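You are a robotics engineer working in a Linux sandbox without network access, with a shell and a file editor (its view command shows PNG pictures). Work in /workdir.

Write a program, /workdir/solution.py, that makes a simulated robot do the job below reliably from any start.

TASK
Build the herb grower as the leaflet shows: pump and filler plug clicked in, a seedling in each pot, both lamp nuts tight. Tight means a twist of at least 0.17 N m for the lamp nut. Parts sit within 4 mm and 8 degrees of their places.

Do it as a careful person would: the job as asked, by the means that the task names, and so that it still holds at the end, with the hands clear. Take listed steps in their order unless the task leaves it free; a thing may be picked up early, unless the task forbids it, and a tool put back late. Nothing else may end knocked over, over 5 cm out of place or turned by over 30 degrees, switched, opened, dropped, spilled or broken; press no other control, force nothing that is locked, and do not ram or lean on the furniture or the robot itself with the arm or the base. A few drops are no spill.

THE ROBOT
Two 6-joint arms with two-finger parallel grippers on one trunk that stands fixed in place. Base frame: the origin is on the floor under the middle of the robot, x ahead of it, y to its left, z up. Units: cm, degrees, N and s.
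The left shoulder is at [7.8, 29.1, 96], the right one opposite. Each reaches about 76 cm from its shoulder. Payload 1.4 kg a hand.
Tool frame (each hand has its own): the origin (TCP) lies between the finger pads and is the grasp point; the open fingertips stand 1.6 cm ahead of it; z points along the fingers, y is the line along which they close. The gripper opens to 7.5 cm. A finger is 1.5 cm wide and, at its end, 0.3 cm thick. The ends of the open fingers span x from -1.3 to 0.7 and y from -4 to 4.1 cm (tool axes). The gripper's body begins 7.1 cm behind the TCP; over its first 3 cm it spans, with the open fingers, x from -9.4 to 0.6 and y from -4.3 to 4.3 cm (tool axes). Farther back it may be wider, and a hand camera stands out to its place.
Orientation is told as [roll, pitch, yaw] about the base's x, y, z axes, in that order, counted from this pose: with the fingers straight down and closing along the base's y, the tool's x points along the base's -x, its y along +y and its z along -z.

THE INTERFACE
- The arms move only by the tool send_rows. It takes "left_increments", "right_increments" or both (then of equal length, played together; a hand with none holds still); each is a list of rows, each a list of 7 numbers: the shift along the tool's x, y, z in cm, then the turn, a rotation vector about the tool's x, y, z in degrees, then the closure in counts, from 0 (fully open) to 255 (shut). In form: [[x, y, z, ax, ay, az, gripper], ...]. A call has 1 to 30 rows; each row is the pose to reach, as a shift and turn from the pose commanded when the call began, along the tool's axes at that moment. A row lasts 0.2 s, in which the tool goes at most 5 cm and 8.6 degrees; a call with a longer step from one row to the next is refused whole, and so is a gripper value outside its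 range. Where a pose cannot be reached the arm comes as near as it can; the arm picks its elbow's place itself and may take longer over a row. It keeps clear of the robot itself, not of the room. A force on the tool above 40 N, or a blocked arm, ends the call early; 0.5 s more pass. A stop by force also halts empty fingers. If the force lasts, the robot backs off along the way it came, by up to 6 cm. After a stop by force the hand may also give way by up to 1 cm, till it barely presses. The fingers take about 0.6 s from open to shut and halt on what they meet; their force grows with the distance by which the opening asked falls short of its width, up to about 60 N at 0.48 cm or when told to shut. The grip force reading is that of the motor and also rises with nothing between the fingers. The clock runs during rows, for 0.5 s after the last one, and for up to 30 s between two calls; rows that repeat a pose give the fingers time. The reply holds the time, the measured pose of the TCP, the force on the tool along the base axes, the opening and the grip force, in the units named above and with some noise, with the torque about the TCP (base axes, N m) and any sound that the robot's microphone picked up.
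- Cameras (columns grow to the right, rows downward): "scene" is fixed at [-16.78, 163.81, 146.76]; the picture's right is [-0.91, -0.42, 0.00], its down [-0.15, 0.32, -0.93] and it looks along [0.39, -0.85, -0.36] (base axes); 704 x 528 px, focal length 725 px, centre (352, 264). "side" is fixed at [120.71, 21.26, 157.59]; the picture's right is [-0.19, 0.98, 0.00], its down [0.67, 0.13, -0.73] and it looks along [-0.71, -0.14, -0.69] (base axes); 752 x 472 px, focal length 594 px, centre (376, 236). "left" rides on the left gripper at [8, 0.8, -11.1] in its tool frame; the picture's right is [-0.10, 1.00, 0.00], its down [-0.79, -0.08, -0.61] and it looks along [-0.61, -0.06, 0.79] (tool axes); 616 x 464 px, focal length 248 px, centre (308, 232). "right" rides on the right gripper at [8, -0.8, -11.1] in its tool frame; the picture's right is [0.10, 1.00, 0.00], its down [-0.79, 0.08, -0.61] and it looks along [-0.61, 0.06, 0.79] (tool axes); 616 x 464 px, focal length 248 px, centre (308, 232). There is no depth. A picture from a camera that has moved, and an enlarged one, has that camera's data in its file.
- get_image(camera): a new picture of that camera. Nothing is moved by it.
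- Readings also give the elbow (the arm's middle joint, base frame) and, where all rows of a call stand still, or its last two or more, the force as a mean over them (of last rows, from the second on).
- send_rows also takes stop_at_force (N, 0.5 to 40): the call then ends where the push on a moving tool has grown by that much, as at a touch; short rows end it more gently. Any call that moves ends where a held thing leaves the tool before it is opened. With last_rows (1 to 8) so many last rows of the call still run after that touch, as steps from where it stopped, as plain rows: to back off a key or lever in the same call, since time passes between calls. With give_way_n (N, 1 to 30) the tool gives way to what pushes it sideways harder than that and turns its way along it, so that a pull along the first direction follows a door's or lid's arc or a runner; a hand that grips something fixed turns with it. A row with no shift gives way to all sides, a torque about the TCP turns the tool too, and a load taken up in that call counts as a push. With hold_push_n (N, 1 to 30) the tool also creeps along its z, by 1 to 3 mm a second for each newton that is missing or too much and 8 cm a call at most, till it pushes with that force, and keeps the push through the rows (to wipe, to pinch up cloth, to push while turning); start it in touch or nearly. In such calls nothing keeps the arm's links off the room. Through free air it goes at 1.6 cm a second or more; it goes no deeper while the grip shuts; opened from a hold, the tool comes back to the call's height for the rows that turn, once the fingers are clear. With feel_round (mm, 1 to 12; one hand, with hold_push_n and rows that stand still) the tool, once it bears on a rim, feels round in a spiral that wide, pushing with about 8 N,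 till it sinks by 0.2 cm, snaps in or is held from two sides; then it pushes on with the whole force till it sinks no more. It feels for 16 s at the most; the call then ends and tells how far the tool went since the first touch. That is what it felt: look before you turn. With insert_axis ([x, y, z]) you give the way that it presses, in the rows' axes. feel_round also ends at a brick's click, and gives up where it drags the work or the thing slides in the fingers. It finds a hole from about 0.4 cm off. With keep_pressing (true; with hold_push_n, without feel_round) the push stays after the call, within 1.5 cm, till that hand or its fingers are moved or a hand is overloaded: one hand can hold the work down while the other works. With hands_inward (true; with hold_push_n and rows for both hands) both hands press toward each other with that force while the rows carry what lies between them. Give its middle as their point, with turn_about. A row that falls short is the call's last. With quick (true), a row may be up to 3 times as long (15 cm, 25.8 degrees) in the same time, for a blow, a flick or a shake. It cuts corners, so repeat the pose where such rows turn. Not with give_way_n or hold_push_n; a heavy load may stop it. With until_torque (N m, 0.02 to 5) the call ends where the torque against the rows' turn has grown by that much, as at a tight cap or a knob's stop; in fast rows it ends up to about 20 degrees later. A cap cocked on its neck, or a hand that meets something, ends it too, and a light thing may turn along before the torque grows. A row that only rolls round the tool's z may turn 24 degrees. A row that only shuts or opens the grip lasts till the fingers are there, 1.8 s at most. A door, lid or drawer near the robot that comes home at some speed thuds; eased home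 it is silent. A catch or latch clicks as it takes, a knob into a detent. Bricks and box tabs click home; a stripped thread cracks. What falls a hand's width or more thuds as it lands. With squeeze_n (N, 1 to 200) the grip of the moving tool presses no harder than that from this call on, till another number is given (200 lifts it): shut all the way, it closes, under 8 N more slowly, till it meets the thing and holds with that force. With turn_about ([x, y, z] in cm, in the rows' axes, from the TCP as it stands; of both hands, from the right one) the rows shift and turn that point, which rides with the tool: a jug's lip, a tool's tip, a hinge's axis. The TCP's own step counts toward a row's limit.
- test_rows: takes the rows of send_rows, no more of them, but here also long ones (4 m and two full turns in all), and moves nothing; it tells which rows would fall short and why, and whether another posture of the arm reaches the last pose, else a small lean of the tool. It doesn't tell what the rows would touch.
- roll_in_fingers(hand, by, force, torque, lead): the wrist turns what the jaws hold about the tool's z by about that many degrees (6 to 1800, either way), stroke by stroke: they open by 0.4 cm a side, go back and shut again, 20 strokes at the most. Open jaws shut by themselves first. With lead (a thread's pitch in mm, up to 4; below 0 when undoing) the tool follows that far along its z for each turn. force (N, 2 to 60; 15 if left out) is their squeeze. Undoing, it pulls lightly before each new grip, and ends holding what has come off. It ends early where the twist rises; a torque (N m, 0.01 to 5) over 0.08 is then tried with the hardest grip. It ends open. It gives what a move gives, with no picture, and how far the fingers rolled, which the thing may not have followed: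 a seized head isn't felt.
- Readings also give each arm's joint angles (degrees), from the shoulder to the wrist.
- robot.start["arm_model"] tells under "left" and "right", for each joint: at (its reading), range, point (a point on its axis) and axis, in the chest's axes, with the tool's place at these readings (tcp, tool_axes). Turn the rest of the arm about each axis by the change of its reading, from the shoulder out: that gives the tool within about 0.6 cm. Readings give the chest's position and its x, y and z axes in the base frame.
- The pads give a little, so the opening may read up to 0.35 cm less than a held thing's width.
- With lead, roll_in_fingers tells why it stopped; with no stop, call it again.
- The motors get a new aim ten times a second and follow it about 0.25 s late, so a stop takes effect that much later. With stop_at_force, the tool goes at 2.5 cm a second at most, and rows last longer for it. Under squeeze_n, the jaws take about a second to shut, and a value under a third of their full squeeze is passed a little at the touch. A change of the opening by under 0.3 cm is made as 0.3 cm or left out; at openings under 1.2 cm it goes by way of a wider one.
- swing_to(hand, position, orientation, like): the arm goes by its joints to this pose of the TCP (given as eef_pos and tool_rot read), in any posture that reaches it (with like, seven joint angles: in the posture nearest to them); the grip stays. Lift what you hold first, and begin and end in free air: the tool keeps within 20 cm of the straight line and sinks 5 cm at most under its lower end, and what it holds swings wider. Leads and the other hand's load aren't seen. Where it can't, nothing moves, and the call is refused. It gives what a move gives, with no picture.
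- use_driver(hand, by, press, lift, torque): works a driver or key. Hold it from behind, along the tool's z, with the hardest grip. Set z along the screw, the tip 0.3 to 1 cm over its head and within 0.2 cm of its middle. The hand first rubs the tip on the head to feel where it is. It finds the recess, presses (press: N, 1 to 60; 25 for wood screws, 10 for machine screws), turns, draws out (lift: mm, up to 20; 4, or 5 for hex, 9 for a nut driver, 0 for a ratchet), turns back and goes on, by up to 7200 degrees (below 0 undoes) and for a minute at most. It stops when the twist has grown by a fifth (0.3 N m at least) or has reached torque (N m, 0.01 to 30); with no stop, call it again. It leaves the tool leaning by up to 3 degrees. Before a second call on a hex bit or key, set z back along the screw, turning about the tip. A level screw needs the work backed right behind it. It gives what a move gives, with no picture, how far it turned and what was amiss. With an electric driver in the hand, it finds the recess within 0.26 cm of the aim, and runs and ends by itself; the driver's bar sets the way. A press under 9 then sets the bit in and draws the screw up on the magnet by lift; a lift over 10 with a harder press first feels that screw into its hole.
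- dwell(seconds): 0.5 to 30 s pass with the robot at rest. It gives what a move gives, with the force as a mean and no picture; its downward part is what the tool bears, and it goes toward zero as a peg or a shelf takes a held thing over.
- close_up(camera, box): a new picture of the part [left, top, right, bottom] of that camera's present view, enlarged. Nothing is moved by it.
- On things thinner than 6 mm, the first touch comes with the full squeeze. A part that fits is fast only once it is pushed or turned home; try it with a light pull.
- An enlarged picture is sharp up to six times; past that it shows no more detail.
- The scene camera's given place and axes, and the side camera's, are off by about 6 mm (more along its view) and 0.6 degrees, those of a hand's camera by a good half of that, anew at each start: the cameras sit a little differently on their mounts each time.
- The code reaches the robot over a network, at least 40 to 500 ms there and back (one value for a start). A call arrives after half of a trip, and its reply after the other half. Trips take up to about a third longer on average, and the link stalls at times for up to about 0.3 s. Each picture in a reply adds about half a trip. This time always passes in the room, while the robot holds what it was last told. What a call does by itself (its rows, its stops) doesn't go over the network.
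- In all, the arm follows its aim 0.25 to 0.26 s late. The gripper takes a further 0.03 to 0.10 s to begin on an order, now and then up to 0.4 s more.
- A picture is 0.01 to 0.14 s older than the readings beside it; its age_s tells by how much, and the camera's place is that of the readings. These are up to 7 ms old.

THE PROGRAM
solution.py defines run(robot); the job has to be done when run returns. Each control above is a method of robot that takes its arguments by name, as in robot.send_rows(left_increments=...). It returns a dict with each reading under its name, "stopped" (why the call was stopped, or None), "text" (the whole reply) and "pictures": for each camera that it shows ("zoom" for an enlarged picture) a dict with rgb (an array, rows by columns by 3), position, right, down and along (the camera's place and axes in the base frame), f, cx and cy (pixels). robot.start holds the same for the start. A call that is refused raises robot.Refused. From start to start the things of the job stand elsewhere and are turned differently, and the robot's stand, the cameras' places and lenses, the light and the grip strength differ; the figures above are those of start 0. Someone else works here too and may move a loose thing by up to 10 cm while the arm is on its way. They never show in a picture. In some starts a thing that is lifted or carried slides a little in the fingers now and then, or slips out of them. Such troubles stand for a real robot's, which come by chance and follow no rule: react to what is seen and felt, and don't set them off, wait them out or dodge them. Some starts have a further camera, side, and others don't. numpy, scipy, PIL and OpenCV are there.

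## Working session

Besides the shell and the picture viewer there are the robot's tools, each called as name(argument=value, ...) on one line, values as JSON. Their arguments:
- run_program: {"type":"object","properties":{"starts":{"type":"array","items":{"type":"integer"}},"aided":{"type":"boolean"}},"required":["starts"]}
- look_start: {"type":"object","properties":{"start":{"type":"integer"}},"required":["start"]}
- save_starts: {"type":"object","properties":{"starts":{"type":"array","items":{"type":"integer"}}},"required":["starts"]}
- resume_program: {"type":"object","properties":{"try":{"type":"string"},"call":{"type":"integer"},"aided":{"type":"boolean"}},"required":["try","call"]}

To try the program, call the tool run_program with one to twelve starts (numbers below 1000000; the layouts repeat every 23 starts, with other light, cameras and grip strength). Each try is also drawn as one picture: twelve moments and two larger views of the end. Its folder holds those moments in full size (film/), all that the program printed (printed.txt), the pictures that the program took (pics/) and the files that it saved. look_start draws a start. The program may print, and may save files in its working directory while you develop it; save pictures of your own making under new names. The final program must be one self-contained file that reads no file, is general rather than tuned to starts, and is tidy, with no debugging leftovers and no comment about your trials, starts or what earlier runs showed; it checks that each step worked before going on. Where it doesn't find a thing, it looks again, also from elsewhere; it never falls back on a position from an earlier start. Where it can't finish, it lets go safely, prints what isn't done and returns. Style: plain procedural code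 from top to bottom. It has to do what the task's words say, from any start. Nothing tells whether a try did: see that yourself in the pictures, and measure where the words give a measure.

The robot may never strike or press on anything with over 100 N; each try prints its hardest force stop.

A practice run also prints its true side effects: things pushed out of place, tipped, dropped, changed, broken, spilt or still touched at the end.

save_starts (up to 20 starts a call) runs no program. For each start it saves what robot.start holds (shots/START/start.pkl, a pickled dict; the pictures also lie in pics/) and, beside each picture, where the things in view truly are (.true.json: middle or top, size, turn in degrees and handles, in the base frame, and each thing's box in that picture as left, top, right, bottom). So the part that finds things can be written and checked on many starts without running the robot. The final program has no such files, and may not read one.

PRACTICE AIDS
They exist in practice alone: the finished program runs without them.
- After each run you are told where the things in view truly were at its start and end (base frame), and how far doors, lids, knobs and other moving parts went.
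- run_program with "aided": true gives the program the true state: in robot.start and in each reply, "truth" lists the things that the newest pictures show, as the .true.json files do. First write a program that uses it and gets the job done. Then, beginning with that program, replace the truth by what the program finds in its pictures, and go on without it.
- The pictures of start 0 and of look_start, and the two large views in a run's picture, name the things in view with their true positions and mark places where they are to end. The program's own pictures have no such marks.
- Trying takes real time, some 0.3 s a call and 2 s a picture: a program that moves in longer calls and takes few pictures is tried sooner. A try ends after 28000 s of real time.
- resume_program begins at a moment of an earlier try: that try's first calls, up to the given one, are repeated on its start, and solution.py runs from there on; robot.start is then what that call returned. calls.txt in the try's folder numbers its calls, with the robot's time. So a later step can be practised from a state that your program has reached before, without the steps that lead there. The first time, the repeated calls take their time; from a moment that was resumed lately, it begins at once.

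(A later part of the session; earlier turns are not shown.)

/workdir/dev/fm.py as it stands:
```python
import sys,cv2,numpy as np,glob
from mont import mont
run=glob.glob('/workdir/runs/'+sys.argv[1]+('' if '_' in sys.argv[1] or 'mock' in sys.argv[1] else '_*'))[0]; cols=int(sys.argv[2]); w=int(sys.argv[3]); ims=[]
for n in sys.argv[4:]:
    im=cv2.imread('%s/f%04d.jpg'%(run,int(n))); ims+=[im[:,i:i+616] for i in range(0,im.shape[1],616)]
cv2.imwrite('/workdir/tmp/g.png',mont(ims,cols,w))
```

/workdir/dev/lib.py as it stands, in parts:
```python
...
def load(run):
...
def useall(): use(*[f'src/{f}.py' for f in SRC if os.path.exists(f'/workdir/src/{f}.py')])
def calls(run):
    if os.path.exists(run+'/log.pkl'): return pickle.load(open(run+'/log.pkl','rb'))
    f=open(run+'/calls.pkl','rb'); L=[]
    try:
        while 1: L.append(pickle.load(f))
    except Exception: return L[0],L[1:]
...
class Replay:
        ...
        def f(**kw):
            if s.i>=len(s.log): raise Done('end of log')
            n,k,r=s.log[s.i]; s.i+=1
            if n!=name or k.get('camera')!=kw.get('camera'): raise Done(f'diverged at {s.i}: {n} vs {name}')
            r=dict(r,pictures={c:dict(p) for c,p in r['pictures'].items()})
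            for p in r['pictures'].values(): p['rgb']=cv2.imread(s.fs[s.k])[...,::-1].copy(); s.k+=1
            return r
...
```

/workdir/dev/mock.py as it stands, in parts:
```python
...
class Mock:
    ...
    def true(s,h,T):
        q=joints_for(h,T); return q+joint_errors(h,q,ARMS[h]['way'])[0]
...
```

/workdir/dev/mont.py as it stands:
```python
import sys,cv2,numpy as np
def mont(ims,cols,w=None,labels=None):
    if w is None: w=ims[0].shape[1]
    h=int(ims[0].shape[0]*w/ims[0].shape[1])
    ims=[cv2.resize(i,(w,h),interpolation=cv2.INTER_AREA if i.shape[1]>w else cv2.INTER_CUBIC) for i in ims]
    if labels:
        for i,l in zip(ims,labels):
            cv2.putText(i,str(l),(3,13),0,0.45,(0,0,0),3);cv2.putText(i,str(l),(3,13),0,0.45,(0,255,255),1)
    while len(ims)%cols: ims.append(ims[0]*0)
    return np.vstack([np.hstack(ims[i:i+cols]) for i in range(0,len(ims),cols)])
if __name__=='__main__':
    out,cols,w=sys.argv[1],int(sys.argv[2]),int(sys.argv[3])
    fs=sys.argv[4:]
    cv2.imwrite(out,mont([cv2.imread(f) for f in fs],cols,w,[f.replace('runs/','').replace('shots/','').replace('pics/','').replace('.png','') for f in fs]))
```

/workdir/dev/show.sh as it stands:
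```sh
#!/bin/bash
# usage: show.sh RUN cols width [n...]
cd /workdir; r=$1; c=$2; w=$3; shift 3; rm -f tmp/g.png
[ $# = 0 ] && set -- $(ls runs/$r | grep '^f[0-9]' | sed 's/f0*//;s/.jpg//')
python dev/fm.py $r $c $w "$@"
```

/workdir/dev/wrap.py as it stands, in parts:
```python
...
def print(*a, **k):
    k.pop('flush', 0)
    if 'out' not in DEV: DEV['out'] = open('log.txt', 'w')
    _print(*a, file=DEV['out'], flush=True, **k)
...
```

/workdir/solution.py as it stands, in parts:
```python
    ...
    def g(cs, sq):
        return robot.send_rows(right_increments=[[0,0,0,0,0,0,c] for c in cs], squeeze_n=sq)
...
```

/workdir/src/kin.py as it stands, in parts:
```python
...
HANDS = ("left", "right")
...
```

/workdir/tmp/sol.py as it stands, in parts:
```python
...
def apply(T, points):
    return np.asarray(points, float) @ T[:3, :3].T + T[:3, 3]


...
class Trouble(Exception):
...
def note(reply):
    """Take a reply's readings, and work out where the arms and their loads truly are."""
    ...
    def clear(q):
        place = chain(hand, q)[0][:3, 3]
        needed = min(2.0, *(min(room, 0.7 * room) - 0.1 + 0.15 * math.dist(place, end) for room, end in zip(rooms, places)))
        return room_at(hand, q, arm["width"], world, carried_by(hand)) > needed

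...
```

resume_program(try="038_start0", call=325)

```text
start 0: the program ran to its end; ended at 642 s after 90 calls; force stops 0; side effects: none; picture: runs/046_start0/film.png
truly, at the start (base frame, cm): grower tank middle [52.0, 12.5, 77.9], turned -90.0 degrees; pot deck middle [64.5, 39.5, 76.4], turned -90.0 degrees; grow pot middle [42.3, 58.2, 75.8], turned 177.0 degrees; seedling plug middle [41.0, -22.0, 78.2], turned -85.0 degrees; grow pot middle [54.0, 43.0, 77.0], turned -90.0 degrees; seedling plug middle [46.2, -14.8, 78.2], turned -53.0 degrees; grow pot middle [43.6, 36.9, 77.0], turned -158.0 degrees; seedling plug middle [37.6, -27.7, 77.3], turned -103.0 degrees; grow pot middle [42.2, 14.3, 77.0], turned -91.0 degrees; seedling plug middle [66.8, -31.1, 77.3], turned -44.0 degrees; lamp post middle [60.6, -17.5, 76.4], turned -90.0 degrees; lamp post middle [60.6, -24.0, 76.4], turned -90.0 degrees; lamp bar middle [66.8, 5.0, 75.7], turned -90.0 degrees; water pump middle [48.1, 51.5, 76.2], turned -147.0 degrees; filler plug middle [37.0, 44.8, 74.9], turned 141.0 degrees; lamp nut middle [57.6, -10.5, 75.5], turned -115.0 degrees
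truly, at the end (base frame, cm): grower tank middle [52.0, 12.5, 77.9], turned -90.0 degrees; pot deck middle [52.0, 12.4, 81.7], turned -90.0 degrees; grow pot middle [52.0, 23.0, 80.2], turned 80.0 degrees; seedling plug middle [52.2, 17.7, 81.8], turned -89.0 degrees; grow pot middle [52.1, 17.7, 80.2], turned -163.0 degrees; seedling plug middle [51.9, 22.9, 81.8], turned -10.0 degrees; grow pot middle [52.0, 1.8, 80.2], turned -160.0 degrees; seedling plug middle [52.0, 7.1, 81.8], turned 4.0 degrees; grow pot middle [52.0, 7.2, 80.2], turned 178.0 degrees; seedling plug middle [66.8, -31.1, 77.3], turned -43.0 degrees; lamp post middle [60.6, -17.5, 76.4], turned -90.0 degrees; lamp post middle [60.6, -24.0, 76.4], turned -90.0 degrees; lamp bar middle [66.8, 5.0, 75.7], turned -90.0 degrees; filler plug middle [52.0, 12.4, 83.6], turned 25.0 degrees; lamp nut middle [57.6, -10.5, 75.5], turned -115.0 degrees; lamp nut middle [39.7, -8.2, 75.5], turned 44.0 degrees
149 255 2 3.06>2.70/5.9(1.5) 3.12>2.79/4.6(0.9) 3.09>2.82/2.4(1.0) 3.12>2.79/4.1(1.0) 3.09>2.82/2.6(1.0) 3.12>2.79/3.8(0.9) 3.09>2.76/4.5(1.0) 3.15>2.82/3.1(1.0) 3.12>2.85/1.1(0.9) 3.15>2.79/3.5(1.0) 3.09>2.76/4.5(0.8) 3.06>2.76/5.5(0.9) 3.15>2.82/3.6(1.0) 3.12>2.79/4.5(1.0) 3.09>2.76/5.3(0.9) 3.15>2.82/2.7(1.0) 3.12>2.79/4.0(1.0) 3.09>2.82/2.7(0.9) 3.12>2.79/3.9(1.0) 3.09>2.76/5.0(1.0) 3.15>2.67/11.3(1.0) 3.18>2.82/3.1(1.0) 3.12>2.79/3.9(1.0) 3.09>2.76/5.2(1.0) 3.18>2.82/2.8(1.0) 3.12>2.79/4.1(1.0) 3.09>2.76/5.1(1.0) 3.06>2.76/5.6(1.0) 3.15>2.67/11.5(1.0) 3.09>2.76/5.2(1.0)
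```

```bash
cd /workdir && for s in 7 11; do echo "=== $s"; awk '/STEP seedling/{p=1} /take post/{p=0} p' runs/038_start$s/log.txt | grep -v home | cut -c1-230 | head -75 ; done
```

```text
=== 7
[250 431s] kept STEP seedling
[250 431s] take seedling left 20.11 [54.32 -5.04 78.11] tilt 0 tool [ 0.35 -0.36 -0.87] rest False
[252 442s]   refit seedling n0 m0.00 w0.00 err [-0.08 -0.04 -0.09] tilt 0.0/0 |
[252 442s] TROUBLE the seedling isn't where it was
Trouble with the seedling: the seedling isn't where it was
      [31.75 -6.57 75.62] 2 seedling 70 g0.8 s0.11 m0.32| seedling 3 g0.9 s0.15 m0.23| seedling 81 g0.8 s0.13 m0.10|
      [54.34 -5.07 77.93] 4 seedling 0 g6.4 s0.59 m0.92| seedling 41 g2.7 s0.23 m0.36| seedling 48 g1.9 s0.15 m0.34|
[261 458s] looked 4 missing [] seedling err [-0.08 -0.05 -0.1 ] tilt 0.0/0
[261 458s] take seedling left 20.1 [54.32 -5.05 78.1 ] tilt 0 tool [ 0.38 -0.33 -0.87] rest False
[264 474s]   refit seedling n64 m0.98 w0.59 err [ 0.06  0.07 -0.1 ] tilt 0.1/0 |
[269 480s]    fingers 2.88 2.9 [-0.88  0.9  -0.01]
[270 481s]    fingers 2.88 3.2 [-1.57  0.68  0.27]
[271 483s] kept holding seedling
[274 488s]   slip? held 0.87 best 0.00 (0.0, 0.0)
[274 488s]   refit seedling n160 m0.97 w0.95 err [-0.03 -0.09 -0.09] tilt 0.9/1 | pot n151 m0.98 w0.97 err [-0.02 -0.11 -0.13] tilt 0.0/0 |
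[277 493s] down [-0.03 -0.11 -0.03  0.19  0.26 -0.04] [0.6 0.  0.5]
[278 494s]    fingers 3.78 0.0 [-1.39 -0.56  0.13]
[281 496s]   refit seedling n126 m0.94 w0.93 err [-0.03  0.01 -0.16] tilt 0.6/0 | tank n271 m0.68 w0.75 err [-0.08  0.01 -0.13] tilt 0.1/0 |
[281 496s] seat seedling [-0.01  0.1   0.05] [ 0.37 -0.52 -0.04]
[281 496s] kept STEP seedling
[281 496s] take seedling left 21.69 [ 37.05 -25.72  77.21] tilt 0 tool [ 0.08 -0.64 -0.77] rest False
[283 507s]   refit seedling n195 m0.21 w0.04 err [ 0.16 -0.01 -0.09] tilt 0.1/0 |
[283 507s] TROUBLE the seedling isn't where it was
Trouble with the seedling: the seedling isn't where it was
      [ 37.05 -25.78  77.35] 4 seedling 0 g4.2 s0.40 m0.93| seedling 34 g1.1 s0.09 m0.40| seedling 90 g-1.2 s-0.08 m0.29|
[292 525s] looked 4 missing [] seedling err [-0.05 -0.07 -0.09] tilt 0.0/0
[292 525s] take seedling left 21.63 [ 37.05 -25.77  77.21] tilt 0 tool [ 0.27 -0.65 -0.71] rest False
[295 540s]   refit seedling n140 m0.98 w0.73 err [ 0.22  0.02 -0.09] tilt 0.2/0 |
[299 546s]    fingers 2.81 4.6 [-0.54  0.69  0.44]
[300 547s] kept holding seedling
[303 553s]   slip? held 0.77 best 0.79 (0.3134802975014997, 2.8595245204616058)
[303 553s]   refit seedling n162 m0.88 w0.92 err [-0.11 -0.24 -0.11] tilt 1.5/3 | pot n121 m0.98 w0.88 err [-0.12 -0.23 -0.08] tilt 0.1/0 |
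[306 558s] down [ 0.06  0.06 -0.03 -0.08  0.33 -0.  ] [-0.5  0.3  0.5]
[307 559s]    fingers 3.71 0.0 [-1.09 -0.1   0.08]
[310 561s]   refit seedling n100 m0.94 w0.88 err [-0.05 -0.07 -0.14] tilt 1.9/0 | tank n204 m0.76 w0.68 err [-0.12  0.   -0.13] tilt 0.1/0 |
[310 561s] seat seedling [-0.04 -0.09  0.07] [-1.26 -1.44 -0.07]
[310 561s] kept STEP seedling
[310 561s] take seedling right 20.93 [ 50.35 -33.68  77.21] tilt 0 tool [ 0.22  0.6  -0.77] rest False
[313 576s]   refit seedling n191 m0.99 w0.89 err [-0.01 -0.   -0.09] tilt 0.5/0 |
[317 581s]    fingers 2.88 4.0 [ 0.49 -0.32  0.19]
[318 582s]    fingers 2.88 4.4 [ 0.24 -0.23  0.99]
[319 584s] kept holding seedling
[322 589s]   slip? held 0.68 best 0.71 (0.5130265636495047, 8.02353544665604)
[322 589s]   refit seedling n160 m0.92 w0.94 err [ 0.05 -0.19 -0.16] tilt 6.3/7 | pot n189 m0.99 w0.97 err [-0.   -0.14 -0.13] tilt 0.1/0 |
[325 591s]   slip? held 0.65 best 0.71 (0.571327707283471, 8.484498272765133)
[325 591s]   refit seedling n166 m0.89 w0.95 err [ 0.12 -0.14 -0.05] tilt 1.7/1 | pot n171 m0.99 w0.96 err [ 0.06 -0.12 -0.13] tilt 0.1/0 |
[327 596s] down [ 0.03  0.01  0.28  0.26 -0.18 -0.19] [5.  4.1 0. ]
[328 602s]    fingers 3.06 0.2 [1.64 1.77 0.83]
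[329 602s]    fingers 3.06 0.1 [1.6  1.25 1.46]
[330 603s]    fingers 2.84 4.8 [2.17 2.59 1.07]
[331 604s]    fingers 2.84 4.4 [1.9  1.83 0.49]
[334 606s]   refit seedling n127 m0.16 w0.09 err [-0.4  -0.38 -4.61] tilt 0.6/1 | tank n86 m0.14 w0.30 err [-0.06 -0.03 -0.06] tilt 0.1/0 |
[334 606s] seat seedling [-0.12 -0.18 -0.08] [ 0.57 -0.26 -0.72]
[337 617s]   refit seedling n233 m0.26 w0.23 err [ -0.14 -10.6   -0.26] tilt 1.3/0 | tank n87 m0.14 w0.31 err [-0.07 -0.04 -0.05] tilt 0.1/0 |
[337 617s] seat seedling [-0.15 -0.08 -0.15] [ 0.68 -1.16  0.06]
[339 621s]   refit seedling n228 m0.25 w0.21 err [ -0.14 -10.6   -0.26] tilt 1.2/0 | tank n87 m0.14 w0.27 err [-0.05 -0.04 -0.04] tilt 0.1/0 |
[339 621s] seat seedling [-0.17 -0.09 -0.15] [ 0.62 -1.11  0.02]
[339 621s] TROUBLE the seedling doesn't sit on its seat
Trouble with the seedling: the seedling doesn't sit on its seat
      [29.69  7.62 77.41] 2 seedling 13 g2.3 s0.19 m0.30| seedling 87 g2.0 s0.17 m0.18| seedling 81 g2.0 s0.18 m0.15|
      [ 57.29 -14.58  76.44] 2 seedling 79 g2.4 s0.19 m0.20| seedling 79 g1.5 s0.12 m0.21| seedling 17 g1.2 s0.11 m0.29|
      [29.46 -3.42 78.72] 2 seedling 6 g1.5 s0.12 m0.48| seedling 78 g1.8 s0.20 m0.19| seedling 92 g1.0 s0.11 m0.26|
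      [29.69  7.62 77.41] 2 seedling 13 g2.3 s0.19 m0.30| seedling 87 g2.0 s0.17 m0.18| seedling 81 g2.0 s0.18 m0.15|
      [ 57.29 -14.58  76.44] 2 seedling 79 g2.4 s0.19 m0.20| seedling 79 g1.5 s0.12 m0.21| seedling 17 g1.2 s0.10 m0.29|
      [29.46 -3.42 78.71] 2 seedling 6 g1.5 s0.12 m0.48| seedling 76 g1.8 s0.21 m0.22| seedling 89 g0.9 s0.10 m0.21|
      [29.69  7.62 77.41] 2 seedling 13 g2.3 s0.19 m0.30| seedling 87 g2.0 s0.17 m0.18| seedling 81 g2.0 s0.18 m0.15|
      [ 57.29 -14.58  76.44] 2 seedling 79 g2.4 s0.19 m0.20| seedling 79 g1.5 s0.12 m0.21| seedling 17 g1.2 s0.10 m0.29|
      [29.46 -3.44 78.69] 2 seedling 6 g1.5 s0.12 m0.46| seedling 76 g1.8 s0.21 m0.21| seedling 87 g0.8 s0.10 m0.24|
      [45.76 -3.6  74.65] 2 seedling 40 g0.6 s0.38 m0.00| seedling 50 g0.4 s0.24 m0.00| seedling 173 g0.4 s0.13 m0.00|
      [52.08  3.55 77.44] 5 seedling 55 g0.2 s0.25 m0.76| seedling 39 g0.1 s0.24 m0.58| seedling 40 g0.1 s0.27 m0.25|
[368 667s] looked 14 missing ['seedling'] seedling err [ 0.02 -0.09 -0.12] tilt 0.1/0
[368 667s] take seedling right 22.61 [ 63.05 -25.99  77.2 ] tilt 0 tool [ 0.43  0.48 -0.77] rest False
    #369 heard: thud, thud, thud
[370 678s]   refit seedling n197 m0.94 w0.86 err [-0.06 -0.03 -0.1 ] tilt 0.3/0 |
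[376 685s]    fingers 2.92 3.5 [-1.44  0.38  0.36]
=== 11
[253 496s] kept STEP seedling
[253 496s] take seedling left 19.71 [ 36.18 -18.2   77.26] tilt 0 tool [ 0.34 -0.25 -0.91] rest False
[255 510s]   refit seedling n194 m0.99 w0.82 err [-0.01  0.11 -0.04] tilt 0.6/0 |
    STOP stopped in row 1 (left hand): the held thing left the tool; the commanded pose is now the measured one
[259 517s]    fingers 2.74 2.6 [ 0.3  0.4 -0.7]
[260 519s] kept holding seedling
[263 524s]   slip? held 0.76 best 0.78 (0.150368188303566, 1.4375137953988024)
[263 524s]   refit seedling n174 m0.82 w0.91 err [-0.04 -0.02 -0.  ] tilt 0.6/1 | pot n124 m0.98 w0.91 err [-0.11  0.02 -0.01] tilt 0.0/0 |
[265 530s] down [-0.01 -0.02 -0.26  0.1   0.12 -0.05] [-0.1  0.6  0. ]
[267 532s]    fingers 3.74 0.0 [0.26 0.03 0.1 ]
[270 534s]   refit seedling n95 m0.66 w0.69 err [-0.01  0.12 -0.09] tilt 0.7/0 | tank n156 m0.69 w0.60 err [-0.07  0.02 -0.04] tilt 0.1/0 |
[270 534s] seat seedling [ 0.16 -0.03  0.03] [-0.39  0.47 -0.43]
[270 534s] kept STEP seedling
[270 534s] take seedling right 20.98 [ 39.97 -33.69  78.16] tilt 0 tool [ 0.14  0.63 -0.77] rest False
[273 546s]   refit seedling n164 m0.87 w0.58 err [-0.    0.08 -0.04] tilt 0.0/0 |
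[277 553s]    fingers 2.88 3.8 [-0.1   0.02  0.22]
[278 554s]    fingers 2.88 4.0 [ 0.5  -0.57  0.6 ]
[279 556s] kept holding seedling
[282 562s]   slip? held 0.77 best 0.79 (0.25543671885259556, 1.2583315339589412)
[282 562s]   refit seedling n166 m0.93 w0.94 err [-0.02 -0.01 -0.  ] tilt 1.0/2 | pot n211 m1.00 w0.97 err [-0.09  0.06 -0.02] tilt 0.1/0 |
[285 569s] down [-0.08  0.05 -0.21 -0.07  0.3   0.05] [-0.6 -0.1  0.6]
[286 570s]    fingers 3.78 0.1 [1.24 1.46 0.28]
[289 572s]   refit seedling n125 m0.94 w0.92 err [ 0.03 -0.04 -0.1 ] tilt 0.9/0 | tank n145 m0.69 w0.73 err [-0.05 -0.1  -0.07] tilt 0.1/0 |
[289 572s] seat seedling [-0.06  0.08  0.04] [ 0.72 -0.6   0.3 ]
[289 572s] kept STEP seedling
[289 572s] take seedling right 19.23 [ 40.66 -28.78  78.16] tilt 0 tool [ 0.37 -0.2  -0.91] rest False
[291 583s]   refit seedling n192 m0.96 w0.75 err [ 0.06 -0.   -0.04] tilt 0.7/0 |
[298 592s]    fingers 2.81 6.0 [ 0.41 -0.05  0.14]
[299 594s] kept holding seedling
[302 598s]   slip? held 0.83 best 0.00 (0.0, 0.0)
[302 598s]   refit seedling n179 m0.96 w0.97 err [ 0.01 -0.02 -0.01] tilt 0.5/1 | pot n211 m0.99 w0.97 err [-0.01  0.02 -0.05] tilt 0.1/0 |
[307 607s] down [-0.08 -0.09 -0.02 -0.39  0.24 -0.13] [-0.4 -0.2 -0.5]
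[308 608s]    fingers 3.71 0.1 [1.89 1.01 0.6 ]
[311 610s]   refit seedling n146 m0.92 w0.87 err [ 0.01 -0.04 -0.11] tilt 0.3/0 | tank n122 m0.66 w0.71 err [-0.06 -0.08 -0.06] tilt 0.1/0 |
[311 610s] seat seedling [ 0.06 -0.11  0.02] [-0.29  0.17 -0.24]
[311 610s] kept STEP seedling
[311 610s] take seedling right 18.62 [ 38.96 -40.36  77.27] tilt 0 tool [ 0.24 -0.24 -0.94] rest False
[313 618s]   refit seedling n192 m0.95 w0.68 err [ 0.04  0.07 -0.03] tilt 0.6/0 |
[321 629s]    fingers 2.81 7.0 [-0.22  0.04 -0.1 ]
[322 631s] kept holding seedling
[325 635s]   slip? held 0.81 best 0.00 (0.0, 0.0)
[325 635s]   refit seedling n179 m0.91 w0.93 err [ 0.06 -0.1   0.01] tilt 1.0/2 | pot n206 m1.00 w0.97 err [ 0.02 -0.   -0.06] tilt 0.1/0 |
[328 642s] down [-0.21 -0.03 -0.4  -0.11  0.26 -0.  ] [ 0.6  0.4 -0.4]
[330 649s]    fingers 3.02 0.1 [1.82 1.14 0.03]
[331 650s]    fingers 3.02 0.0 [ 1.78  0.75 -0.08]
[332 651s]    fingers 3.02 0.1 [1.92 0.61 0.25]
[335 652s]   refit seedling n139 m0.05 w0.00 err [ 0.61  0.22 -3.2 ] tilt 0.1/1 | tank n211 m0.75 w0.83 err [ 0.03 -0.17 -0.13] tilt 0.0/0 |
[335 652s] seat seedling [-0.01 -0.07 -0.  ] [ 0.1  -0.08 -0.47]
[337 660s]   refit seedling n263 m0.06 w0.00 err [-0.02 -5.57 -0.19] tilt 0.4/0 | tank n263 m0.69 w0.83 err [ 0.04 -0.12 -0.14] tilt 0.0/0 |
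[337 660s] seat seedling [-0.04 -0.02  0.01] [0.26 0.23 0.05]
    #338 heard: thud
[339 665s]   refit seedling n345 m0.06 w0.03 err [-0.13 -5.66 -0.22] tilt 0.5/0 | tank n383 m0.74 w0.79 err [ 0.02 -0.09 -0.14] tilt 0.0/0 |
[339 665s] seat seedling [-0.17  0.06 -0.02] [-0.17 -0.52  0.13]
[339 665s] TROUBLE the seedling doesn't sit on its seat
Trouble with the seedling: the seedling doesn't sit on its seat
[342 672s] resync (0.771573451595221, 0.9163606492465473)
      [72.35 70.52 75.53] 2 seedling 79 g-0.9 s-0.09 m0.37| seedling 79 g-1.0 s-0.10 m0.35| seedling 81 g-1.0 s-0.11 m0.42|
      [71.59 65.73 76.26] 2 seedling 78 g-0.9 s-0.11 m0.37| seedling 80 g-1.4 s-0.14 m0.46| seedling 78 g-2.0 s-0.15 m0.45|
      [72.33 70.56 75.5 ] 2 seedling 79 g-1.0 s-0.09 m0.35| seedling 81 g-1.0 s-0.11 m0.38| seedling 81 g-1.0 s-0.10 m0.38|
      [71.6  65.73 76.26] 2 seedling 78 g-0.9 s-0.11 m0.37| seedling 79 g-1.5 s-0.14 m0.46| seedling 78 g-2.0 s-0.15 m0.45|
      [72.77 70.04 74.82] 2 seedling 81 g-1.0 s-0.11 m0.38| seedling 81 g-1.0 s-0.10 m0.38| seedling 80 g-1.2 s-0.11 m0.37|
      [71.78 65.69 76.3 ] 2 seedling 76 g-0.9 s-0.11 m0.31| seedling 79 g-1.5 s-0.15 m0.46| seedling 78 g-2.0 s-0.15 m0.45|
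      [52.57  0.24 80.3 ] 4 seedling 112 g0.8 s0.25 m0.00| seedling 24 g0.4 s0.20 m0.25| seedling 35 g-0.0 s-0.01 m0.24|
      [ 46.52 -23.55  77.47] 2 seedling 51 g-3.7 s-0.52 m0.21| seedling 81 g-4.2 s-0.49 m0.25| seedling 145 g-3.5 s-0.49 m0.39|
      [35.53 -9.81 76.7 ] 2 seedling 26 g5.1 s0.78 m0.75| seedling 88 g4.6 s0.63 m0.75| seedling 86 g4.6 s0.63 m0.73|
[370 723s] looked 14 missing [] seedling err [ 0.93 -0.41  1.4 ] tilt 26.6/81
[370 723s] take seedling right 19.04 [35.53 -9.81 76.7 ] tilt 26 tool [-0.06  0.   -1.  ] rest False
[372 730s]   refit seedling n209 m0.33 w0.15 err [ 0.99 -0.48  1.4 ] tilt 37.1/81 |
[372 730s] TROUBLE the seedling isn't where it was
Trouble with the seedling: the seedling isn't where it was
      [34.53 -9.37 75.16] 4 seedling 84 g9.5 s0.73 m0.94| seedling 83 g9.4 s0.72 m0.95| seedling 99 g7.7 s0.60 m0.55|
[380 744s] looked 4 missing [] seedling err [-0.07  0.03 -0.14] tilt 84.2/81
[380 744s] take seedling right 21.23 [34.53 -9.37 75.16] tilt 84 tool [ 0.4  -0.11 -0.91] rest False
[382 750s]   refit seedling n196 m0.88 w0.66 err [ 0.19  0.03 -0.13] tilt 80.0/81 |
[387 757s]    fingers 2.77 7.0 [-0.19 -0.12  0.04]
```

```bash
cd /workdir && sed -n '/^\[310 561s\] take/,/^\[328/p' runs/038_start7/log.txt | cut -c1-200; sed -n '/^\[311 610s\] take/,/^\[330/p' runs/038_start11/log.txt | cut -c1-200; dev/show.sh 038_start7 4 420 325 334; cp tmp/g.png tmp/a.png; dev/show.sh 038_start11 4 420 325 335; python -c "
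import cv2,numpy as np
cv2.imwrite('tmp/g.png',np.vstack([cv2.imread('tmp/a.png'),cv2.imread('tmp/g.png')]))"
```

```text
[310 561s] take seedling right 20.93 [ 50.35 -33.68  77.21] tilt 0 tool [ 0.22  0.6  -0.77] rest False
[313 576s]   refit seedling n191 m0.99 w0.89 err [-0.01 -0.   -0.09] tilt 0.5/0 |
[314 577s]    home [-0.02  0.11 -0.26  0.22  0.37 -0.03] [ 0.2 -0.4  0.3]
[315 578s]    home [-0.13  0.12 -0.3   0.29  0.51 -0.08] [ 0.3 -0.4  0. ]
[316 579s]    home [ 0.04  0.07  0.07  0.09 -0.05  0.01] [ 2.9 -1.   0. ]
[317 581s]    fingers 2.88 4.0 [ 0.49 -0.32  0.19]
[318 582s]    fingers 2.88 4.4 [ 0.24 -0.23  0.99]
[319 584s] kept holding seedling
[322 589s]   slip? held 0.68 best 0.71 (0.5130265636495047, 8.02353544665604)
[322 589s]   refit seedling n160 m0.92 w0.94 err [ 0.05 -0.19 -0.16] tilt 6.3/7 | pot n189 m0.99 w0.97 err [-0.   -0.14 -0.13] tilt 0.1/0 |
[325 591s]   slip? held 0.65 best 0.71 (0.571327707283471, 8.484498272765133)
[325 591s]   refit seedling n166 m0.89 w0.95 err [ 0.12 -0.14 -0.05] tilt 1.7/1 | pot n171 m0.99 w0.96 err [ 0.06 -0.12 -0.13] tilt 0.1/0 |
[326 594s]    home [ 0.06  0.03 -0.04  0.16 -0.07 -0.28] [-2.6 -2.4 -1.1]
[327 596s] down [ 0.03  0.01  0.28  0.26 -0.18 -0.19] [5.  4.1 0. ]
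[328 602s]    fingers 3.06 0.2 [1.64 1.77 0.83]
[311 610s] take seedling right 18.62 [ 38.96 -40.36  77.27] tilt 0 tool [ 0.24 -0.24 -0.94] rest False
[313 618s]   refit seedling n192 m0.95 w0.68 err [ 0.04  0.07 -0.03] tilt 0.6/0 |
[314 620s]    home [ 0.1   0.32 -0.13  0.25 -0.02 -0.03] [ 0.7 -0.3  0.7]
[315 621s]    home [0.13 0.28 0.16 0.21 0.03 0.29] [ 3.1  0.  -0.7]
[316 622s]    home [ 0.25 -0.03  0.21  0.05 -0.5  -0.19] [-1.8  1.  -0.5]
[317 624s]    home [ 0.1   0.01  0.13 -0.11 -0.21 -0.13] [-0.2  0.4  0.2]
[318 625s]    home [ 0.01 -0.   -0.22  0.08  0.35 -0.14] [0.6 0.3 1.8]
[319 626s]    home [ 0.12 -0.09  0.1  -0.18 -0.31  0.17] [-2.7  0.   0.4]
[320 627s]    home [-0.07  0.    0.05 -0.07  0.17  0.16] [-0.3  0.9 -0.1]
[321 629s]    fingers 2.81 7.0 [-0.22  0.04 -0.1 ]
[322 631s] kept holding seedling
[325 635s]   slip? held 0.81 best 0.00 (0.0, 0.0)
[325 635s]   refit seedling n179 m0.91 w0.93 err [ 0.06 -0.1   0.01] tilt 1.0/2 | pot n206 m1.00 w0.97 err [ 0.02 -0.   -0.06] tilt 0.1/0 |
[326 638s]    home [ 0.4   0.47  0.67  0.8  -0.6   0.29] [1.7 0.6 1.1]
[327 640s]    home [ 0.02  0.05 -0.17 -0.1   0.11 -0.04] [-3.6 -1.7 -0.9]
[328 642s] down [-0.21 -0.03 -0.4  -0.11  0.26 -0.  ] [ 0.6  0.4 -0.4]
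[330 649s]    fingers 3.02 0.1 [1.82 1.14 0.03]
```

View /workdir/tmp/g.png

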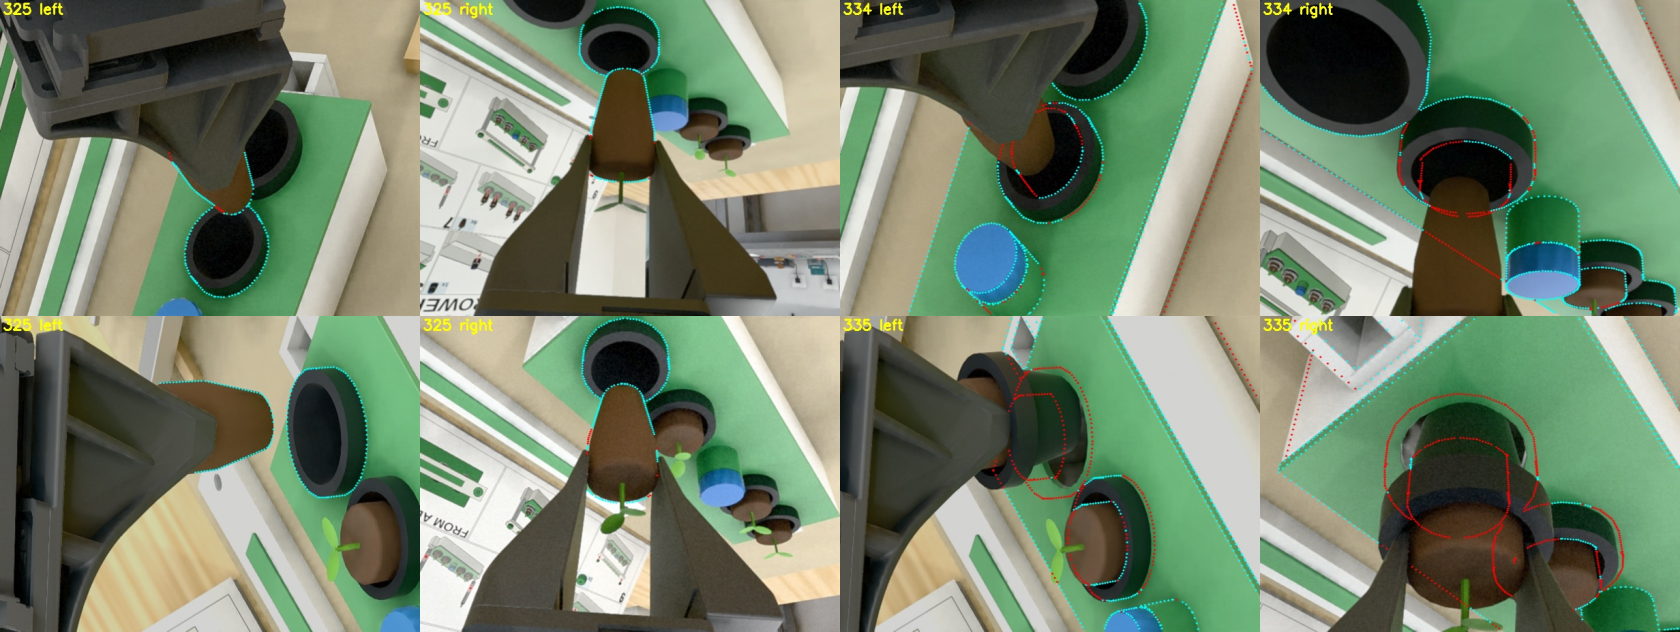

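```bash
cd /workdir && cat > dev/t26.py <<'E'
from lib import *
useall()
import re
for run in sys.argv[2:]:
    s,L=calls('runs/'+run); log=open('runs/%s/log.txt'%run).read().split('\n')
    kind=sys.argv[1]; out=[]
    for i,l in enumerate(log):
        if 'kept holding '+kind in l:
            n=int(l[1:].split()[0]); J,A=pickle.load(open('runs/%s/state_%d.pkl'%(run,n),'rb'))
            JOB.clear(); JOB.update(J); ARMS.update(A); hand=[h for h in HANDS if ARMS[h]['load']][0]
            m=[int(x[1:].split()[0]) for x in log[i:i+14] if 'slip?' in x]; f=[int(x[1:].split()[0]) for x in log[i:i+14] if ' fingers ' in x and x[0]=='[']
            if not m or not f: continue
            note(L[m[-1]-1][2]); tips=lambda: apply(ARMS[hand]['T'],TIP+[0,0,PAD])[:,2].min()
            name={'seedling':'seedling plug','pot':'grow pot'}[kind]
            t=min([t for k in (1,2) for t in L[m[-1]-k][2].get('truth') or [] if t['name']==name],key=lambda t:math.dist(t['centre'],ARMS[hand]['T'][:3,3]))
            a=tips()-t['centre'][2]+SHAPES[kind]['middle'][2]
            note(L[f[0]-2][2]); out.append('%.2f/%.2f'%(a,tips()-(82.34 if kind=='seedling' else 81.23)))
    print(run,*out)
E
python dev/t26.py seedling $(ls runs | grep ^038); python dev/t26.py pot $(ls runs | grep ^038)
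```

```text
Traceback (most recent call last):
  File "/workdir/dev/t26.py", line 13, in <module>
    note(L[m[-1]-1][2]); tips=lambda: apply(ARMS[hand]['T'],TIP+[0,0,PAD])[:,2].min()
    ~~~~^^^^^^^^^^^^^^^
  File "src/arms.py", line 79, in note
    q = joints_read(hand, reply)
  File "src/kin.py", line 89, in joints_read
    q = reply[hand + "_joint angles"]
        ~~~~~^^^^^^^^^^^^^^^^^^^^^^^^
KeyError: 'left_joint angles'
Traceback (most recent call last):
  File "/workdir/dev/t26.py", line 13, in <module>
    note(L[m[-1]-1][2]); tips=lambda: apply(ARMS[hand]['T'],TIP+[0,0,PAD])[:,2].min()
    ~~~~^^^^^^^^^^^^^^^
  File "src/arms.py", line 79, in note
    q = joints_read(hand, reply)
  File "src/kin.py", line 89, in joints_read
    q = reply[hand + "_joint angles"]
        ~~~~~^^^^^^^^^^^^^^^^^^^^^^^^
KeyError: 'left_joint angles'
```

```bash
cd /workdir && cat src/see.py; sed -i 's/note(L\[m\[-1\]-1\]\[2\]); tips/note([c[2] for c in L[:m[-1]] if "left_joint angles" in c[2]][-1]); tips/' dev/t26.py; python dev/t26.py seedling $(ls runs | grep ^038); python dev/t26.py pot $(ls runs | grep ^038)
```

```text
# ---------------------------------------------------------------- taking pictures

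def project(view, points):
    """Pixel places and depths of points in a view."""
    C = view["eye"]["T"]
    local = (points - C[:3, 3]) @ C[:3, :3]
    depth = np.maximum(local[..., 2], 0.3)
    return view["f"] * local[..., :2] / depth[..., None] + view["centre"], local[..., 2]


def rays_of(view, pixels):
    flat = (pixels - view["centre"]) / view["f"]
    return unit(np.c_[flat, np.ones(len(flat))]) @ view["eye"]["T"][:3, :3].T


def in_picture(view, pixels, depth, border=3):
    return (depth > 2) & np.all((pixels > border) & (pixels < view["size"] - 1 - border), axis=-1)


def sample(image, pixels):
    pixels = pixels.astype(np.float32)
    return cv2.remap(image, pixels[..., 0], pixels[..., 1], cv2.INTER_LINEAR, borderMode=cv2.BORDER_REPLICATE)


def ramp(values, nought, full):
    return np.clip((values - nought) / (full - nought), 0, 1)


def colours_of(rgb):
    """How well pixels, times their camera's gain, suit each of the named colours, from 0 to 1, along a last axis."""
    r, g, b = np.moveaxis(np.log(rgb + np.float32(12)), -1, 0)
    light = (r + g + b) / 3
    leaf = ramp(g - r, 0.05, 0.2) * ramp(g - b, 0.08, 0.25)
    blue = ramp(b - r, 0.3, 0.6) * ramp(b - g, 0.12, 0.3)
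    plain = (1 - leaf) * (1 - blue)
    dark, ruddy = np.maximum(plain * ramp(light, 4.45, 4.0), ramp(light, 3.6, 3.2)), ramp(r - g, 0.12, 0.26)
    return np.stack([dark * (1 - 0.3 * ruddy),
                     dark * (0.7 + 0.3 * ruddy),
                     leaf * ramp(b - r, -0.5, -0.25),
                     blue,
                     plain * ramp(light, 4.2, 4.7) * ramp(b - r, -0.26, -0.13),
                     plain * ramp(light, 3.8, 4.2) * ramp(b - r, -0.36, -0.16),
                     plain * ramp(light, 3.9, 4.3) * ramp(b - r, -0.13, -0.28),
                     np.ones_like(light)], axis=-1)


def covered_by(view, bodies):
    """The part of a picture that these bodies cover, with a rim round it."""
    u, v = np.meshgrid(np.arange(3.5, view["size"][0], 8), np.arange(3.5, view["size"][1], 8))
    who = cast(view["eye"]["T"][:3, 3], rays_of(view, np.c_[u.ravel(), v.ravel()]), bodies)[1].reshape(u.shape)
    return cv2.resize(cv2.dilate((who >= 0).astype(np.uint8), np.ones((3, 3))), tuple(view["size"].tolist())) > 0


def camera_now(camera):
    """A camera as it stands, without a picture."""
    lens = JOB["lenses"][camera]
    if camera in HANDS:
        return dict(lens, eye=dict(T=ARMS[camera]["T"] @ ARMS[camera]["mount"] @ seat_of(camera), doubt=(0.08, 0.1)))
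    return dict(lens, eye=dict(T=lens["T"], doubt=(0.2, 0.06)))


def take(camera, points=None):
    """A view from a camera: the whole picture, or the part round some points, enlarged."""
    view = dict(camera_now(camera), camera=camera)
    if points is None:
        picture = JOB["robot"].get_image(camera=camera)["pictures"][camera]
    else:
        pixels = np.clip(project(view, points)[0], 0, view["size"])
        half = np.clip((np.ptp(pixels, axis=0) / view["size"]).max(), 1 / 6, 1) * view["size"] / 2
        middle = np.clip((pixels.min(0) + pixels.max(0)) / 2, half, view["size"] - half)
        box = np.round(np.r_[middle - half, middle + half]).astype(int).tolist()
        picture = JOB["robot"].close_up(camera=camera, box=box)["pictures"]["zoom"]
    view.update(lens_of(picture), rgb=picture["rgb"], arms=robot_bodies("left") + robot_bodies("right"))
    if camera in HANDS:
        arm = ARMS[camera]
        view.update(q=arm["q"], way=arm["way"], read=camera_read(picture))
        view["eye"]["T"] = arm["mend"] @ view["read"] @ seat_of(camera)
    view.update(hidden=covered_by(view, view["arms"]), smooth=cv2.GaussianBlur(view["rgb"], (0, 0), 0.6))
    return view
038_start0 3.27/0.62 3.21/0.46 3.42/0.37 3.47/0.46
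038_start1 3.10/0.13 3.04/0.00 2.91/0.06
038_start10 3.21/0.43 2.70/0.05 3.50/0.74 3.47/0.67
038_start11 3.69/0.94 3.12/0.41 3.31/0.40 3.38/-0.13 3.33/2.37
038_start12 3.19/0.46 3.09/0.14 3.37/0.74
038_start2 3.64/0.58 3.42/0.15 3.15/0.45
038_start3 2.97/0.08 3.10/0.38 3.02/0.45 3.14/0.46
038_start5 3.23/0.38 3.38/0.56
038_start6
038_start7 3.35/0.49 3.32/0.54 3.17/-0.03 3.28/0.46
038_start8 3.23/0.36 3.32/0.68 3.22/0.53 3.07/0.29
038_start9 3.06/0.16 3.28/0.49 3.40/0.30 3.35/0.13
038_start0 2.94/0.25 2.82/0.20 2.64/0.02 2.71/0.15
038_start1 2.66/0.01 2.80/0.16 3.14/0.48 3.03/0.44
038_start10 2.80/0.17 2.92/0.24 2.61/-0.02 2.53/0.03
038_start11 2.78/0.24 2.84/-0.01 2.74/0.10 2.63/-0.01
038_start12 2.82/0.05 2.76/0.16 2.67/0.02 2.50/0.04
038_start2 2.95/0.34 2.73/0.11 2.58/0.10 2.42/0.04
038_start3 2.64/0.01 2.89/0.27 2.78/0.06 2.73/0.18
038_start5 2.85/0.09 2.93/0.26 2.74/0.07 2.84/0.18
038_start6
038_start7 2.73/0.00 2.37/-0.06 2.53/-0.00 3.04/0.46
038_start8 2.63/0.14 2.80/-0.04 2.69/-0.00 3.01/0.50
038_start9 2.96/0.04 2.91/0.37 2.83/0.02 2.85/0.36
```

```bash
cd /workdir && python - <<'E'
import re
s=open('dev/t26.py').read()
s=s.replace("out.append('%.2f/%.2f'%(a,","out.append('%.2f>%.2f/%.2f'%(apply(inv(ARMS[hand]['grasp']),TIP+[0,0,PAD])[:,2].min(),a,")
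open('dev/t26.py','w').write(s)
E
python dev/t26.py seedling $(ls runs | grep ^038); python dev/t26.py pot $(ls runs | grep ^038); python -c "
import json
for t in json.load(open([f for f in __import__('glob').glob('shots/0/*/*.true.json')+__import__('glob').glob('shots/0/*.true.json')][0])): print(t)" | cut -c1-220 | head -8; grep -n "middle" src/geo.py
```

```text
038_start0 3.56>3.27/0.62 3.41>3.21/0.46 3.56>3.42/0.37 3.64>3.47/0.46
038_start1 3.27>3.10/0.13 3.41>3.04/0.00 3.18>2.91/0.06
038_start10 3.37>3.21/0.43 3.02>2.70/0.05 3.50>3.50/0.74 3.59>3.47/0.67
038_start11 3.86>3.69/0.94 3.40>3.12/0.41 3.50>3.31/0.40 3.55>3.38/-0.13 3.58>3.33/2.37
038_start12 3.42>3.19/0.46 3.32>3.09/0.14 3.56>3.37/0.74
038_start2 3.62>3.64/0.58 3.51>3.42/0.15 3.36>3.15/0.45
038_start3 3.57>2.97/0.08 3.43>3.10/0.38 3.44>3.02/0.45 3.43>3.14/0.46
038_start5 3.42>3.23/0.38 3.67>3.38/0.56
038_start6
038_start7 3.50>3.35/0.49 3.63>3.32/0.54 3.42>3.17/-0.03 3.43>3.28/0.46
038_start8 3.32>3.23/0.36 3.59>3.32/0.68 3.54>3.22/0.53 3.41>3.07/0.29
038_start9 3.16>3.06/0.16 3.41>3.28/0.49 3.43>3.40/0.30 3.40>3.35/0.13
038_start0 3.07>2.94/0.25 3.01>2.82/0.20 2.80>2.64/0.02 2.88>2.71/0.15
038_start1 2.86>2.66/0.01 2.97>2.80/0.16 3.14>3.14/0.48 3.15>3.03/0.44
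038_start10 3.03>2.80/0.17 3.11>2.92/0.24 2.88>2.61/-0.02 2.89>2.53/0.03
038_start11 3.04>2.78/0.24 3.02>2.84/-0.01 2.93>2.74/0.10 2.92>2.63/-0.01
038_start12 3.08>2.82/0.05 2.98>2.76/0.16 2.82>2.67/0.02 2.77>2.50/0.04
038_start2 3.04>2.95/0.34 2.93>2.73/0.11 2.78>2.58/0.10 2.73>2.42/0.04
038_start3 2.84>2.64/0.01 3.02>2.89/0.27 3.06>2.78/0.06 2.96>2.73/0.18
038_start5 3.04>2.85/0.09 3.10>2.93/0.26 2.93>2.74/0.07 3.05>2.84/0.18
038_start6
038_start7 2.91>2.73/0.00 2.89>2.37/-0.06 2.84>2.53/-0.00 3.07>3.04/0.46
038_start8 2.89>2.63/0.14 2.95>2.80/-0.04 2.82>2.69/-0.00 3.06>3.01/0.50
038_start9 3.01>2.96/0.04 2.93>2.91/0.37 2.92>2.83/0.02 3.07>2.85/0.36
time_s
things
25:    middle = (points.min(0) + points.max(0)) / 2
27:                edges=np.array(edges)[:len(edges) * outlined], middle=middle,
28:                radius=np.linalg.norm(points - middle, axis=1).max())
55:    middle = (points.min(0) + points.max(0)) / 2
56:    radius = np.linalg.norm(points - middle, axis=1).max()
60:    return dict(solids=solids, points=points, edges=edges, skin=skin, middle=middle, radius=radius)
63:def middle_of(body):
64:    return apply(body["T"], body["shape"]["middle"])
76:    to = part["middle"] - origin
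104:    middle = (points.min(0) + points.max(0)) / 2
105:    spread = np.linalg.norm(points.max(0) - middle)
107:        if math.dist(middle_of(body), middle) > spread + body["shape"]["radius"] + most:
111:            k = np.flatnonzero(((local - part["middle"]) ** 2).sum(1) < (part["radius"] + most) ** 2)
```

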